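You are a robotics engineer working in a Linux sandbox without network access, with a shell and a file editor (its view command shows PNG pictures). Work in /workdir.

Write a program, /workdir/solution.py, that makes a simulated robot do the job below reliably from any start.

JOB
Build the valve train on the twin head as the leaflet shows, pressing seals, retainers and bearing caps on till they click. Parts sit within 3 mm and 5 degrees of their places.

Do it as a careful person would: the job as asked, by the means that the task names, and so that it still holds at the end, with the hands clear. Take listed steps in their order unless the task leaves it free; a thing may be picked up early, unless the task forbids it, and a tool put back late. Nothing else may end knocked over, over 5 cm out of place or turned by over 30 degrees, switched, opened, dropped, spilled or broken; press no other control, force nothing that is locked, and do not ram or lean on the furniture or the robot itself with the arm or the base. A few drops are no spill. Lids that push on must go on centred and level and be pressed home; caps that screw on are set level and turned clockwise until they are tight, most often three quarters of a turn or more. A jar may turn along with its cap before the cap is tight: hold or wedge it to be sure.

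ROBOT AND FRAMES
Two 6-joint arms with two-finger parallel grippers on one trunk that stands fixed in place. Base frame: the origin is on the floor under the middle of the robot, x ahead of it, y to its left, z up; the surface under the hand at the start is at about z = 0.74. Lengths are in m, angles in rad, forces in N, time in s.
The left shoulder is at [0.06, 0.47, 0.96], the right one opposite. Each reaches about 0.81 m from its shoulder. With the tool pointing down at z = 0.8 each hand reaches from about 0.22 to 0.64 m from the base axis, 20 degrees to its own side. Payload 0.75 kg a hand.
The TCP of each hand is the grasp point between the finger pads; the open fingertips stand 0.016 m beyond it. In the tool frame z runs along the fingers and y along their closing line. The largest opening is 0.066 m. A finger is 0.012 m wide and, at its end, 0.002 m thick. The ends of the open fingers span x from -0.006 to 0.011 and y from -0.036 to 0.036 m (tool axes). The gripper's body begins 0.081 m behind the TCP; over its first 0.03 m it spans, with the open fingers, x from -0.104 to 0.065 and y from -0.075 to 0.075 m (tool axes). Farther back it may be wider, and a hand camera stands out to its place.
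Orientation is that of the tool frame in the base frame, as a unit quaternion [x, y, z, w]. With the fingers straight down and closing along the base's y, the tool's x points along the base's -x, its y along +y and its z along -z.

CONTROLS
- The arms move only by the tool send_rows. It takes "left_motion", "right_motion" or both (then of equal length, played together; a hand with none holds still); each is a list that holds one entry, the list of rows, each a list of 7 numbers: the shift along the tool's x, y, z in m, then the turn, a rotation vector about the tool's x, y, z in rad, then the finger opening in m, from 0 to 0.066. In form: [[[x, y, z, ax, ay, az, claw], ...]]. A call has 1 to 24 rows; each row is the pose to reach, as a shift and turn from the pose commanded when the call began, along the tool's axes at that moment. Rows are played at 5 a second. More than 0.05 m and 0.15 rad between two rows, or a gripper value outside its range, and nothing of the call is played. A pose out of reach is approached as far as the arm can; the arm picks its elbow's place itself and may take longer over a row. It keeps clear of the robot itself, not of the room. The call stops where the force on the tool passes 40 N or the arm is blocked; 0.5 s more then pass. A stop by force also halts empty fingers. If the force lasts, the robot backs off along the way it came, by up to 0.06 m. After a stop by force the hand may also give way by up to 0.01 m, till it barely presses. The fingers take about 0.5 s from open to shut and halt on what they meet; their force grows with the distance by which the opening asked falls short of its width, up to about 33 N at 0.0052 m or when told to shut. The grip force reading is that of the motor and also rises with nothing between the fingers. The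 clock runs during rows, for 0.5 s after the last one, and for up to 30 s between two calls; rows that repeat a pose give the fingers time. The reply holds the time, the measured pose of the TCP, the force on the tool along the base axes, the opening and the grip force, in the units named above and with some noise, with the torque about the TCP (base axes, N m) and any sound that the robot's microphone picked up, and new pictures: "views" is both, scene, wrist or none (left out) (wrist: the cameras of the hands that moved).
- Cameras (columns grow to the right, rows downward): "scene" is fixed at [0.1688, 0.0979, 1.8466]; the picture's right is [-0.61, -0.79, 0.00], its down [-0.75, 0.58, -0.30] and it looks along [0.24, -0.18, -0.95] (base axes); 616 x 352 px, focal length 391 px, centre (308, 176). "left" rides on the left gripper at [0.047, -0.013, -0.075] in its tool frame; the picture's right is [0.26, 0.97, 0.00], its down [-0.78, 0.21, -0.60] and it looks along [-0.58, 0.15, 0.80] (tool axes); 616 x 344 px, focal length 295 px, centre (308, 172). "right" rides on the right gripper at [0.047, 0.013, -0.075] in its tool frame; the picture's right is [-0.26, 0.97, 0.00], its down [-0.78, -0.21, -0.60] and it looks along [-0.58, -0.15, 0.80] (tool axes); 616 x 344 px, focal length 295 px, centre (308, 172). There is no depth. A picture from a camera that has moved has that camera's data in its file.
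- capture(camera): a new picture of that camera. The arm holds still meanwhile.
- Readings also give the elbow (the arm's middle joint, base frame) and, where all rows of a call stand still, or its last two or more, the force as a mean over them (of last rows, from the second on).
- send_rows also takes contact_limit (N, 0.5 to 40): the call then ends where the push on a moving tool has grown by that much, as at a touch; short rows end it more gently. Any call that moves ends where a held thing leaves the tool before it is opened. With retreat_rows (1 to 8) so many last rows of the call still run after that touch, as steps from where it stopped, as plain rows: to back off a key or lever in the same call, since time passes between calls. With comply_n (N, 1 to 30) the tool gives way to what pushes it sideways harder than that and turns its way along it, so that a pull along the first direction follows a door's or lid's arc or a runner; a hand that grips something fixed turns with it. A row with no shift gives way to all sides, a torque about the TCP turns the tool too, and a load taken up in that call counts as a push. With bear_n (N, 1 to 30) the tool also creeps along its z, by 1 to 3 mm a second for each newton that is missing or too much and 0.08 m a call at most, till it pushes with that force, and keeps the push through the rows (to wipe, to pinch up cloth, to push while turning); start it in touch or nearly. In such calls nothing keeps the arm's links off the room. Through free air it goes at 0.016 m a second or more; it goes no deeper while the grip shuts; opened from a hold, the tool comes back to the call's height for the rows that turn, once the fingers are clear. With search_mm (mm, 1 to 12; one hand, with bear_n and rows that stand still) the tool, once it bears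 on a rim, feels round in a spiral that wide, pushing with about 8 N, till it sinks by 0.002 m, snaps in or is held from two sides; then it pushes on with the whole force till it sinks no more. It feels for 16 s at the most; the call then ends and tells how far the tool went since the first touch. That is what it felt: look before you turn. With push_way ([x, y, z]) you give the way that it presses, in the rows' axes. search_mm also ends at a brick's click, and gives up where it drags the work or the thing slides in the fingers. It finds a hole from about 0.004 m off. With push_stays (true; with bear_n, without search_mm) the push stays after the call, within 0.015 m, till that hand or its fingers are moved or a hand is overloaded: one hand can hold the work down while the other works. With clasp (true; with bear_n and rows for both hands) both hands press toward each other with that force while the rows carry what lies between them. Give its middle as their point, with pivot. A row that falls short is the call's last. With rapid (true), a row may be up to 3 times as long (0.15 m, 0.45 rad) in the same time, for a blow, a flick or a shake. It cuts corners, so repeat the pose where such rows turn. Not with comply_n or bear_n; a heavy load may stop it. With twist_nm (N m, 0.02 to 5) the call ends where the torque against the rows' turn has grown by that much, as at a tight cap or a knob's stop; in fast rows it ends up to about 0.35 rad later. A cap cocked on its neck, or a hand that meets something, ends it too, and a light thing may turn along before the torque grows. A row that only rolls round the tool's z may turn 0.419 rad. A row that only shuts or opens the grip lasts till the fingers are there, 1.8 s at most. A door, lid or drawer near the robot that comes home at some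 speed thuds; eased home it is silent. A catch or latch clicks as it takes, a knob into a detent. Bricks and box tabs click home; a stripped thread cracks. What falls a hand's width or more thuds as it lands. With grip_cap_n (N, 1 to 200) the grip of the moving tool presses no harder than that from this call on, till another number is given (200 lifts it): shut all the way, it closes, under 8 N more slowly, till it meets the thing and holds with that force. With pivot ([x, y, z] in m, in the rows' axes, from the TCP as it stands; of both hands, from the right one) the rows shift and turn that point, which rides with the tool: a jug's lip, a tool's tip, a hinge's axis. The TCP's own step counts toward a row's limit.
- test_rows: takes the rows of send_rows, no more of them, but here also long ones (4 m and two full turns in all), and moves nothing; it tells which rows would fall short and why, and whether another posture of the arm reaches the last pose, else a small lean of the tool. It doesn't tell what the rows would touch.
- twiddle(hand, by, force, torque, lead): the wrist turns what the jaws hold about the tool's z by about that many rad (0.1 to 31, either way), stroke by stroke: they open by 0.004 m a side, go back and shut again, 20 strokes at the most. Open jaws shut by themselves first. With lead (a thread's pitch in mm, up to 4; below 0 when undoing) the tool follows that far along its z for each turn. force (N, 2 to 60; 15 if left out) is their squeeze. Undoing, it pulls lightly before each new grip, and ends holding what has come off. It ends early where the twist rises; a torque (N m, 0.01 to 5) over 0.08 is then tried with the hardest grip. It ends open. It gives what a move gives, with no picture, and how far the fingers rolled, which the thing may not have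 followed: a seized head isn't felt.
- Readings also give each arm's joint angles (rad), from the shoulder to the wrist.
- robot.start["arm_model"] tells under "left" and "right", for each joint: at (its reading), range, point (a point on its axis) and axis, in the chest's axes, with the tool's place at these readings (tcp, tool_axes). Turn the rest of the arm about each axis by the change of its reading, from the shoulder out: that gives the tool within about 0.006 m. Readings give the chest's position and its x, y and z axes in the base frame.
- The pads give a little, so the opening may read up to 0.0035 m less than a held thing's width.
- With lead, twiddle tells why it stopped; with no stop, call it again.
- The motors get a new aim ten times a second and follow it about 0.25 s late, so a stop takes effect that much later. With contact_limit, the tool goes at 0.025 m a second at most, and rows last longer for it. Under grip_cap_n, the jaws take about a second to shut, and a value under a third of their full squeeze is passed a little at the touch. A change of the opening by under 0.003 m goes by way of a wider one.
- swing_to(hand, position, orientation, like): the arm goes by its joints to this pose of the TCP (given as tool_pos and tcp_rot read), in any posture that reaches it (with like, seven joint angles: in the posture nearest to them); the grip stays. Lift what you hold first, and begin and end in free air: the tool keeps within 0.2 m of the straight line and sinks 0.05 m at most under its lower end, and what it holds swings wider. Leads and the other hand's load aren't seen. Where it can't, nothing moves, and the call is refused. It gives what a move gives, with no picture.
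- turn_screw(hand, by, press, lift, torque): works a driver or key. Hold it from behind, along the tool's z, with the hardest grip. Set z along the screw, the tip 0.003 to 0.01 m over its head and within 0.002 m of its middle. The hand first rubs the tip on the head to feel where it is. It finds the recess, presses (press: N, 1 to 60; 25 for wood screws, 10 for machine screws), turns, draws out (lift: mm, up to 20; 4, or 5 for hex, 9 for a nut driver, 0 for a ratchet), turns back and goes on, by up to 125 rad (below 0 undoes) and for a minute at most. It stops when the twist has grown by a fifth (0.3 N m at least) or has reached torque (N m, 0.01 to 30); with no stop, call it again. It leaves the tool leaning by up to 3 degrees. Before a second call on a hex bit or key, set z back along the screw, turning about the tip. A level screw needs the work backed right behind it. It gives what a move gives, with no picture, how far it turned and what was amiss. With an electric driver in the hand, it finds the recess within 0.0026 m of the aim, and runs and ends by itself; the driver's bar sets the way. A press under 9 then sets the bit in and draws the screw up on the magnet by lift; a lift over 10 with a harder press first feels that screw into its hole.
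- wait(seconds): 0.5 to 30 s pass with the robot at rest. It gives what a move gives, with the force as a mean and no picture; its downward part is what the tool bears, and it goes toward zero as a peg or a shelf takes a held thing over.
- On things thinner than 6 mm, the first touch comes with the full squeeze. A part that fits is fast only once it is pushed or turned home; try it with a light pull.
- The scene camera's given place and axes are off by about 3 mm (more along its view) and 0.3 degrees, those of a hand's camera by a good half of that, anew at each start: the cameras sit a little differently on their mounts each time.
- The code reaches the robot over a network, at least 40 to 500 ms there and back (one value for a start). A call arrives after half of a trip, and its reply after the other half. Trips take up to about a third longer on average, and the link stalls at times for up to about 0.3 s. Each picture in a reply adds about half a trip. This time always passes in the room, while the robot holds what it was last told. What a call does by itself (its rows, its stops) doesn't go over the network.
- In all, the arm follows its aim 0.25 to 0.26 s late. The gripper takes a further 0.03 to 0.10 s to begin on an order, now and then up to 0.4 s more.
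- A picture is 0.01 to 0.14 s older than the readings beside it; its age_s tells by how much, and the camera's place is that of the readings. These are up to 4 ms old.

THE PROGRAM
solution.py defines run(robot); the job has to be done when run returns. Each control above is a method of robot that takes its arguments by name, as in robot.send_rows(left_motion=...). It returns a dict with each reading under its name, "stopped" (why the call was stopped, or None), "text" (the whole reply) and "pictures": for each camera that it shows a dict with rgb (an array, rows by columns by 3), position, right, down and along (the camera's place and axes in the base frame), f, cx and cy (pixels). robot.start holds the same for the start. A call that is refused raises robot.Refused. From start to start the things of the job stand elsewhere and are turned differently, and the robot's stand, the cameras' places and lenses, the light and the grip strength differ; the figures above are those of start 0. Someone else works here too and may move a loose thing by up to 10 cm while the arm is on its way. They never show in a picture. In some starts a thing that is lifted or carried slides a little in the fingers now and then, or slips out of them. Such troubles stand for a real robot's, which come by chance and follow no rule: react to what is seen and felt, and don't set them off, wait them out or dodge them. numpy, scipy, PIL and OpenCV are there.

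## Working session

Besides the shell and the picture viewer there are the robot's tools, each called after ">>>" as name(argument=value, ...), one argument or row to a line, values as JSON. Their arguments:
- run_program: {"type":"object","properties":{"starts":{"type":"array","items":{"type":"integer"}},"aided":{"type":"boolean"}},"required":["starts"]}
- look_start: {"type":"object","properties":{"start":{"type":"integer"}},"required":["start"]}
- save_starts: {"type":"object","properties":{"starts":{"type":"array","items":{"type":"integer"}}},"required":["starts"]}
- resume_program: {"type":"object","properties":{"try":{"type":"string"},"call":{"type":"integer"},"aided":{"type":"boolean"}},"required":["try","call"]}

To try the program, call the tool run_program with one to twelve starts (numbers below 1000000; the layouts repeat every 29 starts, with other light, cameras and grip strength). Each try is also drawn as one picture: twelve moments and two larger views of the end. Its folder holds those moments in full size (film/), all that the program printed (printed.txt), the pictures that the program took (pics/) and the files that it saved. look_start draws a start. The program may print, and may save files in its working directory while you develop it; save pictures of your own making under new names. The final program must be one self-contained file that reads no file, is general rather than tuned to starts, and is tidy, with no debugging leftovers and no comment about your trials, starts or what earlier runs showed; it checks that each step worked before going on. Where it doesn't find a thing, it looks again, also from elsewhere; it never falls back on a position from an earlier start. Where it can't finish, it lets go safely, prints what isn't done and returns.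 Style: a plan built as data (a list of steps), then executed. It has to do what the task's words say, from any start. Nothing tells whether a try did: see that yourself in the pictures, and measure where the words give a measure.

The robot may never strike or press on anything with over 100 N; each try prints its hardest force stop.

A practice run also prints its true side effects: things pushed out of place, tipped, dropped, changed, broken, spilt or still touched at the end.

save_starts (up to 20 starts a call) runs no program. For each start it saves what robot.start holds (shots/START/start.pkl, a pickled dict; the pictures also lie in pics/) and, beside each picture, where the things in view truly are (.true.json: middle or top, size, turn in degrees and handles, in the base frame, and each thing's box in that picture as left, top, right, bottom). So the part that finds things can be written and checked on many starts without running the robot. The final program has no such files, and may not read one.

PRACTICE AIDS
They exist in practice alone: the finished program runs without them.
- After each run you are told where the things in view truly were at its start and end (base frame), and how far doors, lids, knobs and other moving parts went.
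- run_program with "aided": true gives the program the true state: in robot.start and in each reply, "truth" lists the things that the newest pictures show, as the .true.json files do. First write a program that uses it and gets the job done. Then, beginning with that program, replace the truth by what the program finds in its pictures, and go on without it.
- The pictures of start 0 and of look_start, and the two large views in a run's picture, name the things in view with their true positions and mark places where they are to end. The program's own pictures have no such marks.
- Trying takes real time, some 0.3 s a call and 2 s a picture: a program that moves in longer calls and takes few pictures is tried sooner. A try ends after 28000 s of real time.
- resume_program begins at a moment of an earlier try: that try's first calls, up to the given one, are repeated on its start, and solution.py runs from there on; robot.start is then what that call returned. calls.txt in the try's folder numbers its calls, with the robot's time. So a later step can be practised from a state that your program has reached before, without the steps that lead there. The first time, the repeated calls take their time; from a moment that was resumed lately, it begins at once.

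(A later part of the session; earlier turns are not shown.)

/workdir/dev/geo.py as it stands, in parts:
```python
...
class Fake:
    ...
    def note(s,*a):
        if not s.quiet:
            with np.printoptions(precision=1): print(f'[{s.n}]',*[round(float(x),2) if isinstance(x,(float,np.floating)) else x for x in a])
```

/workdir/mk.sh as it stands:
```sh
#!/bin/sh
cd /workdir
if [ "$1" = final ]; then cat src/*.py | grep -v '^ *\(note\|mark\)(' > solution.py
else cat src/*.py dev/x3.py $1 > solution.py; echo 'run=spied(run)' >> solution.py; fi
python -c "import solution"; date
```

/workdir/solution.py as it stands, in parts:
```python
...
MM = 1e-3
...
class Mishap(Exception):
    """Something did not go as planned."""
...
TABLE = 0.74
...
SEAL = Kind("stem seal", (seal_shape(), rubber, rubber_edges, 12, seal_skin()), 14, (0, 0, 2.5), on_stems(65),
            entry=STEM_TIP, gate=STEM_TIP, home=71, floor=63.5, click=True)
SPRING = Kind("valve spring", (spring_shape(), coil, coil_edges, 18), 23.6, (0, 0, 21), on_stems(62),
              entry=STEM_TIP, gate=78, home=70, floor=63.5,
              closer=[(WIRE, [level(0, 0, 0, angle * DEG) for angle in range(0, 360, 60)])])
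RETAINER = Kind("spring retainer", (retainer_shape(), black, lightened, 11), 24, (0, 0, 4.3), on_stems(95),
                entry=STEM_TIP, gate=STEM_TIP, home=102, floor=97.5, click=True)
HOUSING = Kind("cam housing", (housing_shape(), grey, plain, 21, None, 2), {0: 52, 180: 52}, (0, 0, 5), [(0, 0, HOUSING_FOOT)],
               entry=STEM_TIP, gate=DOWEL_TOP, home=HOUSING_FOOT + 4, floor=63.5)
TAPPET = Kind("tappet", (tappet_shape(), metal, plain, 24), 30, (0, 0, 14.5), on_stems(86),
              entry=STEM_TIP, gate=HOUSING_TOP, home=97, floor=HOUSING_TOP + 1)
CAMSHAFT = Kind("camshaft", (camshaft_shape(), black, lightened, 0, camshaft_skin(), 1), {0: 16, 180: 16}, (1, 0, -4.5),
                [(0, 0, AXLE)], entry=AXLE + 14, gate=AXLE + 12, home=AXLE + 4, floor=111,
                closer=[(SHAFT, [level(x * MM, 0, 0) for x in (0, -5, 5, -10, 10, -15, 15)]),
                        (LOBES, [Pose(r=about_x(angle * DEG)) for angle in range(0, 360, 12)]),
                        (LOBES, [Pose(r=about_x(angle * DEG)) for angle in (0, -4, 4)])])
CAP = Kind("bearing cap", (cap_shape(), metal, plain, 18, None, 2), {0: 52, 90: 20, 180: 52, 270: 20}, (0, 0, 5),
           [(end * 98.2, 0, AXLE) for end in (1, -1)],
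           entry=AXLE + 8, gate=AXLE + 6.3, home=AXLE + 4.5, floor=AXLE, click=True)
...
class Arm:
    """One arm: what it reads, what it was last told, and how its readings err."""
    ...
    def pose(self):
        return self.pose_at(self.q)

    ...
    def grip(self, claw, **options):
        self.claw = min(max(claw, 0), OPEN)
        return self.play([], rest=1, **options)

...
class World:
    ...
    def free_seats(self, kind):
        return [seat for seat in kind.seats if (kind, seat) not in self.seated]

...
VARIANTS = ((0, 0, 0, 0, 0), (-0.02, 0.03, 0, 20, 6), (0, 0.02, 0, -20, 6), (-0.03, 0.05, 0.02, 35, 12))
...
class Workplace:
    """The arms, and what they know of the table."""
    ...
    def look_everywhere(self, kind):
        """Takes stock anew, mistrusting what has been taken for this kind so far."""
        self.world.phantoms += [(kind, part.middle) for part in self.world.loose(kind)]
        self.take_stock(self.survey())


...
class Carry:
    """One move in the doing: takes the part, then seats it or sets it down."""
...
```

```bash
cd /workdir; cat src/c_things.py; cat dev/nt.sh dev/tr.py dev/pics.py
```

```text
# ---------------------------------------------------------------- the things of the job (sizes in mm)

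TABLE = 0.74
STEMS = (-63, -21, 21, 63)
STEM_TIP = 106.5
DOWEL_TOP = 90.7
HOUSING_FOOT = 81.5
HOUSING_TOP = HOUSING_FOOT + 21
TOWER_TOP = 42.2
AXLE = HOUSING_FOOT + TOWER_TOP
# Where the noses of the camshaft's lobes point in the leaflet, in degrees about its axis from straight up.
NOSES = (100, -10, -100, 10)


def head_shape():
    """Its x points to the sprocket's end, and z up from the table."""
    shape = Shape(2.5)
    shape.box(-134.7, 134.7, -59.6, 59.6, 0.2, 12, "tb")
    shape.box(-112.9, 112.9, -41.9, 41.9, 12, 58.2, "tu")
    shape.box(-110, 110, -39.25, 39.25, 12, 62, "t")
    shape.rectangle(59.7, 110.2, -56.8, -47.1, 12)
    for end in (1, -1):
        shape.box(end * 86.4, end * 109.4, -25.3, 25.3, 62, 81.4, "tu")
        shape.rod((end * 98, 0, 81.4), (end * 98, 0, DOWEL_TOP - 2), 3.7, "sa")
        shape.ring((end * 98, 0, DOWEL_TOP), 2.5)
        for side in (1, -1):
            shape.ring((end * 126, side * 51, 12.2), 5.5)
    shape.spacing = 1.5
    for x in STEMS:
        shape.rod((x, 0, 73.5), (x, 0, STEM_TIP), 2.65, "sb")
        shape.rod((x, 0, 63.3), (x, 0, 73.5), 4.5, "sab")
        shape.rod((x, 0, 62), (x, 0, 63.3), 9, "b")
    return shape


def seal_shape():
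    shape = Shape(0.8)
    shape.rod((0, 0, 0.2), (0, 0, 9), 7, "sa")
    shape.rod((0, 0, 9.5), (0, 0, 13), 6.4, "sab")
    shape.ring((0, 0, 13), 3)
    shape.ring((0, 0, 0), 5.7)
    return shape


def spring_shape():
    shape = Shape(1.5)
    shape.rod((0, 0, 0.7), (0, 0, 35.3), 11.5, "sab")
    return shape


def wire_shape():
    """A spring, coil by coil."""
    shape, turns = Shape(9), np.linspace(0, 6, 73)
    heights = np.interp(turns, (0, 0.63, 5.37, 6), (1.45, 1.6, 34.4, 34.55))
    points = np.c_[10.6 * np.cos(2 * math.pi * turns), 10.6 * np.sin(2 * math.pi * turns), heights]
        shape.rod(a, b, 1.22)
    return shape


def retainer_shape():
    shape = Shape(1.0)
    shape.rod((0, 0, 3.5), (0, 0, 11), 12, "sab")
    shape.rod((0, 0, 0), (0, 0, 3.5), 8.15, "a")
    shape.ring((0, 0, 11), 5.2)
    shape.ring((0, 0, 0), 3.1)
    return shape


def tappet_shape():
    shape = Shape(1.2)
    shape.rod((0, 0, 0.6), (0, 0, 23), 15, "sa")
    shape.rod((0, 0, 23), (0, 0, 24), 14.3, "b")
    shape.ring((0, 0, 0.6), 13.3)
    return shape


def housing_shape():
    shape = Shape(2.0)
    shape.box(-110.5, 110.5, -25.4, 25.4, 0, 21, "tbu")
    for x in STEMS:
        shape.bore(x, 15.75, 0, 21)
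    for end in (1, -1):
        shape.box(end * 88.5, end * 107.5, -25.4, 25.4, 21, 32)
        for side in (1, -1):
            shape.box(end * 88.5, end * 107.5, side * 10.1, side * 25.4, 21, TOWER_TOP, "t")
            shape.rod((end * 98.2, side * 18, TOWER_TOP), (end * 98.2, side * 18, 48.5), 2.5, "sb")
            for x in (88.5, 107.5):
                shape.line((end * x, side * 25.4, 21), (end * x, side * 25.4, TOWER_TOP))
    return shape


def add_lobe(shape, x, angle):
    """A cam lobe: a base circle and a nose, with flat flanks between them."""
    base, tip, reach = 11.75, 4.75, 12
    _, side, nose = about_x(angle).T
    flank = math.acos((base - tip) / reach)
    for share in (0, 0.4, 0.7, 1):
        middle = x * EX + share * reach * nose
        shape.rod(middle - 6.1 * EX, middle + 6.1 * EX, base + share * (tip - base), "s" if share in (0, 1) else "")
    for face in ((x - 6.1) * EX, (x + 6.1) * EX):
        shape.ring(face, base, (nose, side), (flank / DEG, 360 - flank / DEG))
        shape.ring(face + reach * nose, tip, (nose, side), (-flank / DEG, flank / DEG))
        for outward in (math.cos(flank) * nose + way * math.sin(flank) * side for way in (1, -1)):
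            shape.line(face + base * outward, face + reach * nose + tip * outward)


def camshaft_shape(lobed=False):
    """Its x runs along the shaft to the sprocket, from midway between the journals."""
    shape = Shape(1.5)

    def piece(x0, x1, radius, edges):
        shape.rod((x0, 0, 0), (x1, 0, 0), radius, edges)

    breaks = [-83.8] + [x + side * 6.1 for x in STEMS for side in (-1, 1)] + [83.8]
    for x0, x1 in zip(breaks[::2], breaks[1::2]):
        piece(x0, x1, 7.75, "sab")
    for x, nose in zip(STEMS, NOSES):
        if lobed:
            add_lobe(shape, x, nose * DEG)
        else:
            piece(x - 6.1, x + 6.1, 12, "")
    for end in (1, -1):
        piece(end * 84, end * 86, 12.2, "a")
        piece(end * 86, end * 108.2, 9.8, "sb")
    piece(108.2, 115, 7.75, "s")
    piece(115, 120.5, 20, "sab")
    return shape


def cap_shape():
    """Its x runs along the camshaft."""
    shape = Shape(1.2)
    shape.box(-8.55, 8.55, -24.65, 24.65, 16.7, 18, "t")
    shape.box(-9.9, 9.9, -25, 25, 0, 16.7)
    for side in (1, -1):
        shape.ring((0, side * 18, 18), 3.5)
        shape.ring((side * 9.9, 0, -1), 10.1, (EY, EZ), (20, 160))
        shape.line((-9.9, side * 25, 0.3), (9.9, side * 25, 0.3))
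        shape.line((-9.9, side * 10, 0), (9.9, side * 10, 0))
        shape.ring((0, side * 18, 0), 2.8)
        for end in (1, -1):
            shape.line((end * 9.9, side * 10, 0.3), (end * 9.9, side * 25, 0.3))
            shape.line((end * 9.9, side * 25, 0), (end * 9.9, side * 25, 16.7))
    return shape


def rest_shape():
    shape = Shape()
    shape.box(-110, 110, -22, 22, 0, 6, "t")
    for end in (1, -1):
        shape.box(end * 91, end * 105, -19, 19, 6, 19)
        for side in (1, -1):
            shape.box(end * 91, end * 105, side * 11, side * 19, 6, 31)
    return shape


def board_shape():
    shape = Shape(3.0)
    shape.box(-125, 125, -135, 135, 0, 6, "t")
    return shape


def leaflet_shape():
    """Its sheet leans back along x, from the front edge of its base."""
    shape = Shape(4.0)
    shape.box(-97, 97, -210, 210, 0, 1, "t")
    for z in range(0, 265, 15):
        shape.box(0.73 * z - 97, 97, -210, 210, z, z + 15)
    return shape


def seal_skin():
    """Where a seal is green, and where it is not."""
    green, other = Shape(), Shape()
    green.rod((0, 0, 9.2), (0, 0, 13), 6.4)
    green.rod((0, 0, 3), (0, 0, 9.2), 5.7)
    other.rod((0, 0, 0), (0, 0, 9.1), 7)
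    green.bore(0, 2.8, 9, 13)
    other.bore(0, 5.7, 0, 3)
    return green, other


def camshaft_skin():
    """Where the camshaft is black, and where it is not."""
    shaft, other = Shape(), Shape()
    shaft.rod((-110, 0, 0), (115, 0, 0), 7.6)
    shaft.rod((115, 0, 0), (120.5, 0, 0), 20)
    for x0, x1, radius in [(x - 6, x + 6, 12) for x in STEMS] + [(-108, -84, 10), (84, 108, 10)]:
        other.rod((x0, 0, 0), (x1, 0, 0), radius)
    return shaft, other


class Looks:
    """How a thing shows: its shape, its colour and where it has it, and the height (mm) of its clearest outline."""

    def __init__(self, shape, colour, edges, rim, skin=None, symmetry=0):
        self.shape, self.colour, self.edges, self.rim = shape, colour, edges, rim * MM
        self.skin = skin or (shape, Shape())
        self.round = not symmetry
        self.spins = np.arange(symmetry or 24) * 2 * math.pi / (symmetry or 24)
        low, high = shape.bounds
        self.middle, self.size = (low + high) / 2, high - low
        self.large = self.size.max() > 0.1
        self.end_for_end = Pose(2 * self.middle, about_y(math.pi))
        self.corners = np.array(list(itertools.product(*zip(low, high))))
        counts = 3 + (self.size // 0.03).astype(int) * self.large
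        self.lattice = np.array(list(itertools.product(*map(np.linspace, low, high, counts))))

    def core(self, share):
        """Points throughout so much of the thing's box."""
        return self.middle + share * (self.lattice - self.middle)


class Kind(Looks):
    """A kind of part: how it looks, where the fingertips take it, and its seats on the head.

    On the way down to a seat its foot passes three heights: below entry it may touch something, below gate the fit
    is close, below home it is past every ledge. The fingertips must stay above the height floor.
    From close by its fit is refined with each of the closer looks in turn, starting from poses that look alike.
    """

    def __init__(self, name, looks, widths, tips, seats, entry, gate, home, floor, click=False, closer=()):
        super().__init__(*looks)
        self.name, self.widths, self.click, self.closer = name, widths, click, closer
        self.tips = np.array(tips) * MM
        self.seats = [Pose(np.array(seat) * MM) for seat in seats]
        self.entry, self.gate, self.home, self.floor = (np.array([entry, gate, home, floor]) - seats[0][2]) * MM

    def width(self, azimuth):
        """How wide it is for fingers that lean toward this azimuth of its own frame."""
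        return MM * (self.widths if self.round else self.widths[round(azimuth / DEG) % 360])


def on_stems(z):
    return [(x, 0, z) for x in STEMS]


HEAD = head_shape()
BOARD = Looks(board_shape(), white, plain, 6, None, 2)
REST = Looks(rest_shape(), grey, plain, 6, None, 2)
LEAFLET = Looks(leaflet_shape(), grey, plain, 1, None, 2)
WIRE = Looks(wire_shape(), coil, wire_edges, 18)
SHAFT, LOBES = (Looks(camshaft_shape(lobed), black, lightened, 0) for lobed in (False, True))
SEAL = Kind("stem seal", (seal_shape(), rubber, rubber_edges, 12, seal_skin()), 14, (0, 0, 2.5), on_stems(65),
            entry=STEM_TIP, gate=STEM_TIP, home=71, floor=63.5, click=True)
SPRING = Kind("valve spring", (spring_shape(), coil, coil_edges, 18), 23.6, (0, 0, 21), on_stems(62),
              entry=STEM_TIP, gate=78, home=70, floor=63.5,
              closer=[(WIRE, [level(0, 0, 0, angle * DEG) for angle in range(0, 360, 60)])])
RETAINER = Kind("spring retainer", (retainer_shape(), black, lightened, 11), 24, (0, 0, 4.3), on_stems(95),
                entry=STEM_TIP, gate=STEM_TIP, home=102, floor=97.5, click=True)
HOUSING = Kind("cam housing", (housing_shape(), grey, plain, 21, None, 2), {0: 52, 180: 52}, (0, 0, 5), [(0, 0, HOUSING_FOOT)],
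               entry=STEM_TIP, gate=DOWEL_TOP, home=HOUSING_FOOT + 4, floor=63.5)
TAPPET = Kind("tappet", (tappet_shape(), metal, plain, 24), 30, (0, 0, 14.5), on_stems(86),
              entry=STEM_TIP, gate=HOUSING_TOP, home=97, floor=HOUSING_TOP + 1)
CAMSHAFT = Kind("camshaft", (camshaft_shape(), black, lightened, 0, camshaft_skin(), 1), {0: 16, 180: 16}, (1, 0, -4.5),
                [(0, 0, AXLE)], entry=AXLE + 14, gate=AXLE + 12, home=AXLE + 4, floor=111,
                closer=[(SHAFT, [level(x * MM, 0, 0) for x in (0, -5, 5, -10, 10, -15, 15)]),
                        (LOBES, [Pose(r=about_x(angle * DEG)) for angle in range(0, 360, 12)]),
                        (LOBES, [Pose(r=about_x(angle * DEG)) for angle in (0, -4, 4)])])
CAP = Kind("bearing cap", (cap_shape(), metal, plain, 18, None, 2), {0: 52, 90: 20, 180: 52, 270: 20}, (0, 0, 5),
           [(end * 98.2, 0, AXLE) for end in (1, -1)],
           entry=AXLE + 8, gate=AXLE + 6.3, home=AXLE + 4.5, floor=AXLE, click=True)


class Part:
    """A loose part, where it was last seen."""

    def __init__(self, kind, pose, score=1.0):
        self.kind, self.pose, self.score = kind, pose, score

    @property
    def middle(self):
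        return self.pose(self.kind.middle)

    @property
    def lean(self):
        return angle_between(self.pose.r[:, 2], EZ)

    @property
    def askew(self):
        """Whether it is propped up, resting neither on an end nor on its side."""
        return abs(math.remainder(self.lean, math.pi / 2)) > 4 * DEG

    def like(self, other):
        """Of the poses that the part's symmetry makes the same, the one nearest to the other."""
        kind, pose = self.kind, self.pose
        if kind is SPRING and pose.r[:, 2] @ other.r[:, 2] < 0:
            pose = pose @ kind.end_for_end
        if kind.round or (kind is CAMSHAFT and pose.r[:, 0] @ other.r[:, 0] > 0):
            axis = EZ if kind.round else EX
            return Pose(pose.p, turn_between(other.r @ axis, pose.r @ axis) @ other.r)
        return max((pose @ level(0, 0, 0, spin) for spin in kind.spins), key=lambda p: p.r[:, 0] @ other.r[:, 0])
#!/bin/sh
# run from to [pattern]
awk -v a=$2 -v b=$3 '{n=substr($1,2)+0} n>=a && n<=b' /workdir/runs/$(echo $1 | sed 's/_/_start/')/notes.txt | grep -E "${4:-.}" | sed -E 's/ +/ /g; s/\[ /[/g; s/ [0-9]+s\]/]/' | cut -c1-${5:-170}
exec(open('/workdir/dev/geo.py').read())
L=getlog(sys.argv[1]); a,b=int(sys.argv[2]),int(sys.argv[3]); last=None
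for i in range(a,min(b+1,len(L))):
    r=L[i][2]
    if r.get('truth') and r['pictures']:
        T=[t for t in r['truth'] if sys.argv[4] in t['name']]
        print(i,round(r['time']),*['%s(%.0f,%.0f,%.0f|%.0f)'%(t['name'][-2:] if len(sys.argv)<6 else t['name'],*(np.array(t['centre'])-(0,0,.74))*1e3,t.get('tilt',0) or 0) for t in T])
import sys,cv2,numpy as np
# run cols scale names...
run,cols,sc=sys.argv[1].replace('_','_start'),int(sys.argv[2]),float(sys.argv[3]); ims=[]
for n in sys.argv[4:]:
    im=cv2.imread(f"/workdir/runs/{run}/pics/{int(n[:-1]):03d}_{dict(l='left',r='right',s='scene')[n[-1]]}.png")[:344]
    im=np.ascontiguousarray(cv2.resize((255*(im/255)**.8).astype(np.uint8),None,fx=sc,fy=sc,interpolation=cv2.INTER_AREA if sc<1 else cv2.INTER_CUBIC)[::-1,::-1]); cv2.putText(im,n,(3,13),0,.45,(0,255,255),1); ims.append(im)
while len(ims)%cols: ims.append(ims[0]*0)
cv2.imwrite('/workdir/v/a.png',np.vstack([np.hstack(ims[i:i+cols]) for i in range(0,len(ims),cols)]))
```

```bash
cd /workdir; for f in $(grep -l slipped runs/0{16,18,20,21,22}*/notes.txt); do echo == $f; grep -B4 "ASTRAY it has slipped" $f | sed -E 's/ +/ /g' | cut -c1-170; done 2>/dev/null | head -120
```

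```text
== runs/016_start9/notes.txt
[543 881s] at [-0.3 -0.3 1.7] [-14.2 -4.1 3.5]
[544 883s] shut 51.3 [-0.5 -0.3 1.8]
[545 884s] travel right 0.95 16 3.0
[546 886s] ! stopped in row 7 (right hand): the held thing left the tool; the commanded pose is now the measured one heard: thud / stopped in row 7 (right hand): the held
[549 890s] ASTRAY it has slipped out of the fingers
== runs/018_start32/notes.txt
[395 683s] change [-0.9 -0.5 -0.3 0.4 0.2 0. ]
[396 685s] mouth 0.9 144.53 0.42 [-0.2 -0. 0.1 0. 0.2 0. ]
[398 687s] at [-0.3 0.8 -1. ] [-8.8 3.9 2.2]
[399 689s] shut 28.8 [-1.6 1.3 -0.7]
[403 694s] ASTRAY it has slipped out of the fingers
--
[424 745s] at [-0.7 0.9 0.5] [-2.9 -4.6 0.9]
[425 746s] shut 28.8 [-0.7 0.8 0.5]
[426 748s] travel right 0.91 7 3.0
[427 750s] ! stopped in row 8 (right hand): the held thing left the tool; the commanded pose is now the measured one heard: thud / stopped in row 8 (right hand): the held
[430 754s] ASTRAY it has slipped out of the fingers
== runs/018_start36/notes.txt
[388 718s] change [ 0.1 -1. -0.6 0.3 0.5 0. ]
[389 720s] mouth 0.76 123.17 0.66 [ 0.3 -0.2 -0.4 -0.1 0.5 0. ]
[391 723s] at [0.4 0.3 1.2] [-12.1 3.4 2.7]
[392 724s] shut 28.8 [-0.2 -0.8 1. ]
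[396 730s] ASTRAY it has slipped out of the fingers
== runs/018_start39/notes.txt
[506 1030s] at [-0.9 -0.5 0.4] [-2.7 -3.3 1.3]
[507 1032s] shut 28.7 [-0.4 -1. 0.5]
[508 1034s] travel right 0.91 7 3.0
[509 1037s] ! stopped in row 8 (right hand): the held thing left the tool; the commanded pose is now the measured one heard: thud / stopped in row 8 (right hand): the hel
[512 1041s] ASTRAY it has slipped out of the fingers
--
[789 1770s] mouth 0.74 113.29 0.43 [ 0.1 0.1 -1. 0.1 0.4 0. ]
[791 1773s] at [-0.2 -0.3 0.8] [1.6 1.2 2.7]
[792 1775s] shut 28.4 [-0. 0.6 1.2]
[793 1777s] ! stopped in row 5 (right hand): the held thing left the tool; the commanded pose is now the measured one stopped in row 5 (right hand): the held thing left t
[796 1782s] ASTRAY it has slipped out of the fingers
== runs/018_start41/notes.txt
[411 686s] at [-0.8 -0.6 0.8] [ 0.4 -0.3 2.7]
[412 688s] shut 51.8 [-1.1 -0.3 1.1]
[413 690s] travel right 0.88 8 1.14
[414 692s] ! stopped in row 7 (right hand): the held thing left the tool; the commanded pose is now the measured one stopped in row 7 (right hand): the held thing left th
[417 696s] ASTRAY it has slipped out of the fingers
--
[421 707s] mouth 0.7 284.8 0.67 [-0.3 -0.6 -0.5 0.6 0.1 0. ]
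[423 709s] at [-1.1 -0.5 0.5] [1.6 0.3 1.8]
[424 711s] shut 51.8 [-0.4 -0.3 0.7]
[425 713s] ! stopped in row 5 (right hand): the held thing left the tool; the commanded pose is now the measured one stopped in row 5 (right hand): the held thing left th
[428 717s] ASTRAY it has slipped out of the fingers
== runs/018_start44/notes.txt
[295 457s] at [-0.5 -0.7 1.7] [ 1.6 -1.3 1.3]
[296 458s] shut 22.7 [-0.2 -0.8 2.2]
[297 460s] travel left 0.91 7 3.0
[298 463s] ! stopped in row 8 (left hand): the held thing left the tool; the commanded pose is now the measured one stopped in row 8 (left hand): the held thing left the 
[301 466s] ASTRAY it has slipped out of the fingers
== runs/020_start20/notes.txt
[428 742s] mouth 0.88 102.4 0.98 [ 0.1 -0.6 -0.2 0.4 0.3 -0. ]
[433 748s] at [ 0.1 -0.2 1. ] [-4.3 1.3 0.9]
[434 749s] shut 28.7 [ 1. -0.6 1.1]
[435 752s] ! stopped in row 5 (left hand): the held thing left the tool; the commanded pose is now the measured one stopped in row 5 (left hand): the held thing left the 
[438 755s] ASTRAY it has slipped out of the fingers
== runs/020_start43/notes.txt
[430 774s] mouth 0.76 122.42 0.58 [-0.1 -0.2 -0.4 0.1 0.4 -0. ]
[434 780s] at [-0. -0.8 1.1] [-4.1 2.2 1.7]
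[435 781s] shut 28.8 [ 0.4 -0.8 1.2]
[436 783s] ! stopped in row 5 (left hand): the held thing left the tool; the commanded pose is now the measured one stopped in row 5 (left hand): the held thing left the 
[439 787s] ASTRAY it has slipped out of the fingers
--
[474 861s] haul [-34.4 -83.1 0. ] 567.35 510.92 [-0.5 -5.2 -0.1] [11.9 3.2 -5.5]
[475 863s] haul [-3.8 -9.2 0. ] 510.92 507.47 [-1.7 -6.2 0.1] [12.3 3.6 -3.8]
[476 864s] haul [ 0. -20. 0.] 507.47 505.04 [-0.8 -6.5 -0.2] [10.9 2.5 -3.3]
[477 867s] ! stopped in row 5 (right hand): the held thing left the tool; the commanded pose is now the measured one stopped in row 5 (right hand): the held thing left th
[480 870s] ASTRAY it has slipped out of the fingers
== runs/020_start44/notes.txt
[513 905s] at [ 0.4 -0.4 1.4] [-10.1 -8.5 -1. ]
[514 906s] shut 15.4 [-0.2 -0.8 1.9]
[515 909s] ! stopped in row 7 (right hand): the held thing left the tool; the commanded pose is now the measured one stopped in row 7 (right hand): the held thing left th
[515 909s] haul [-77.8 -77.8 0. ] 588.4 548.01 [-48.6 -51.3 -5.1] [-6.3 -5.4 -0.7]
[518 913s] ASTRAY it has slipped out of the fingers
== runs/021_start20/notes.txt
[535 897s] swing -12.6 92.57 [-0.5 -1.4 -3.9] [-0.7 0. 13.3]
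[537 899s] hold 0.71 232.93 [0.4 0. 2.1 0.1 2. 0.2]
[542 906s] swing 18.0 123.1 [0.6 1.1 0.9] [-4. -4.4 0.7]
[549 916s] swing -12.6 92.5 [-0.4 -1. -1.6] [1.7 0.6 7.2]
[553 920s] ASTRAY it has slipped out of the fingers
== runs/021_start34/notes.txt
[419 832s] mouth 0.72 86.55 0.99 [-0. -0.5 0.3 0.1 -0.1 -0. ]
[421 835s] at [ 0.1 1.2 -0.9] [-3.1 4.6 3. ]
[422 836s] shut 28.5 [-0.7 0.4 -0.9]
[423 839s] ! stopped in row 4 (left hand): the held thing left the tool; the commanded pose is now the measured one stopped in row 4 (left hand): the held thing left the 
[426 843s] ASTRAY it has slipped out of the fingers
--
[446 895s] mouth 0.79 132.36 0.44 [ 0.1 0.1 -0.1 0.4 -0.2 -0. ]
[448 898s] at [-0.5 0.9 -0.2] [-3.1 1.8 3.2]
[449 900s] shut 28.5 [-0.8 0.7 0.3]
[450 902s] ! None heard: thud
[453 907s] ASTRAY it has slipped out of the fingers
== runs/021_start44/notes.txt
[299 490s] mouth 0.93 150.01 0.76 [-0.8 0.2 0.3 -0.1 0.4 -0. ]
[301 492s] at [-0.5 -0.1 -0.6] [-4.3 -7.5 1.9]
[302 494s] shut 22.7 [-0.6 -0.5 -0.6]
[303 496s] ! stopped in row 5 (right hand): the held thing left the tool; the commanded pose is now the measured one stopped in row 5 (right hand): the held thing left th
[306 499s] ASTRAY it has slipped out of the fingers
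== runs/022_start20/notes.txt
[443 761s] mouth 0.85 137.96 0.5 [ 0.6 -0.2 -0.1 0.3 0.1 -0. ]
[448 767s] at [-0.7 0.5 -1.7] [-10.7 8.9 2.5]
[449 769s] shut 28.7 [-1. 2.4 -1.7]
[450 771s] ! stopped in row 5 (left hand): the held thing left the tool; the commanded pose is now the measured one stopped in row 5 (left hand): the held thing left the 
[453 774s] ASTRAY it has slipped out of the fingers
== runs/022_start58/notes.txt
[337 573s] change [ 0.3 -0.4 -1.2 -0.1 -0. 0. ]
[338 575s] mouth 0.87 142.22 0.75 [-0.6 0.3 0.1 -0.3 0.3 -0. ]
[341 579s] at [ 0. -0.8 0.1] [-10.8 -6.6 2.4]
[342 580s] shut 22.5 [ 0.2 -2. 0.2]
[346 585s] ASTRAY it has slipped out of the fingers
== runs/022_start65/notes.txt
[278 512s] change [-0. -0.2 -1.3 -0.1 0.4 -0. ]
[279 514s] mouth 0.86 134.35 0.67 [ 0.2 -0.4 0.3 0.2 -0.1 -0. ]
[283 519s] at [0.5 0.3 0.5] [-1.9 0.5 1.8]
[284 521s] shut 22.6 [0.8 0.2 0.7]
[288 526s] ASTRAY it has slipped out of the fingers
```

```bash
cd /workdir; cat > dev/hack2.py <<'E'

# dev only: opens the fingers in mid-carry, to practise the recovery
import os, random
START=int(os.getcwd().split('start')[-1]) if 'start' in os.getcwd() else -1
RNG=random.Random(START*7+1)
DUE={k:{RNG.randrange(len(k.seats))} for k in (SEAL,SPRING,RETAINER,TAPPET,CAP)}
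DUE[HOUSING]={0} if START%3==0 else set(); DUE[CAMSHAFT]={0} if START%3==1 else set()
COUNT={k:0 for k in DUE}
_take,_run=Carry.take,Arm.run
def take(s):
    s.arm.drop=None; n=COUNT[s.kind]; COUNT[s.kind]+=1; s.due=n in DUE[s.kind]; s.early=RNG.random()<0.35
    _take(s)
Carry.take=take
_rise=Carry.rise
def rise(s):
    if getattr(s,'due',0) and s.early and s.held and s.gripping: s.arm.drop=RNG.uniform(0.6,1); s.due=False
    _rise(s)
Carry.rise=rise
_carry_to=Carry.carry_to
def carry_to(s,tool):
    if getattr(s,'due',0): s.arm.drop=RNG.uniform(0.1,1); s.due=False
    _carry_to(s,tool)
Carry.carry_to=carry_to
def arm_run(s,path,rest=0,look=False,**o):
    f=getattr(s,'drop',None)
    if not f: return _run(s,path,rest,look,**o)
    s.drop=None; k=max(1,round(f*len(path))); _run(s,path[:k]); note('DROP',k,len(path),(s.pose.p-(0,0,TABLE))/MM)
    s.grip(s.gap+10*MM); s.grip(0); return 'dropped'
Arm.run=arm_run
_install=install
def install(place,kind):
    global VARIANTS
    le=place.look_everywhere; n=[0]
    def capped(k):
        n[0]+=1
        if n[0]>2: raise KeyError
        Workplace.look_everywhere(place,k)
    place.look_everywhere=capped
    try: _install(place,kind)
    except (Mishap,KeyError) as m:
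        note('GAVEUP',kind.name,m); print('GAVEUP',kind.name)
        if kind in (HOUSING,CAMSHAFT): raise Mishap('hack')
        w=place.world; w.seated+=[(kind,s) for s in w.free_seats(kind)]; w.parts=[p for p in w.parts if p.kind is not kind]
E
./mk.sh dev/hack2.py; cp -r src old/src9
```

```text
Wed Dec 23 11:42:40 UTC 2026
```

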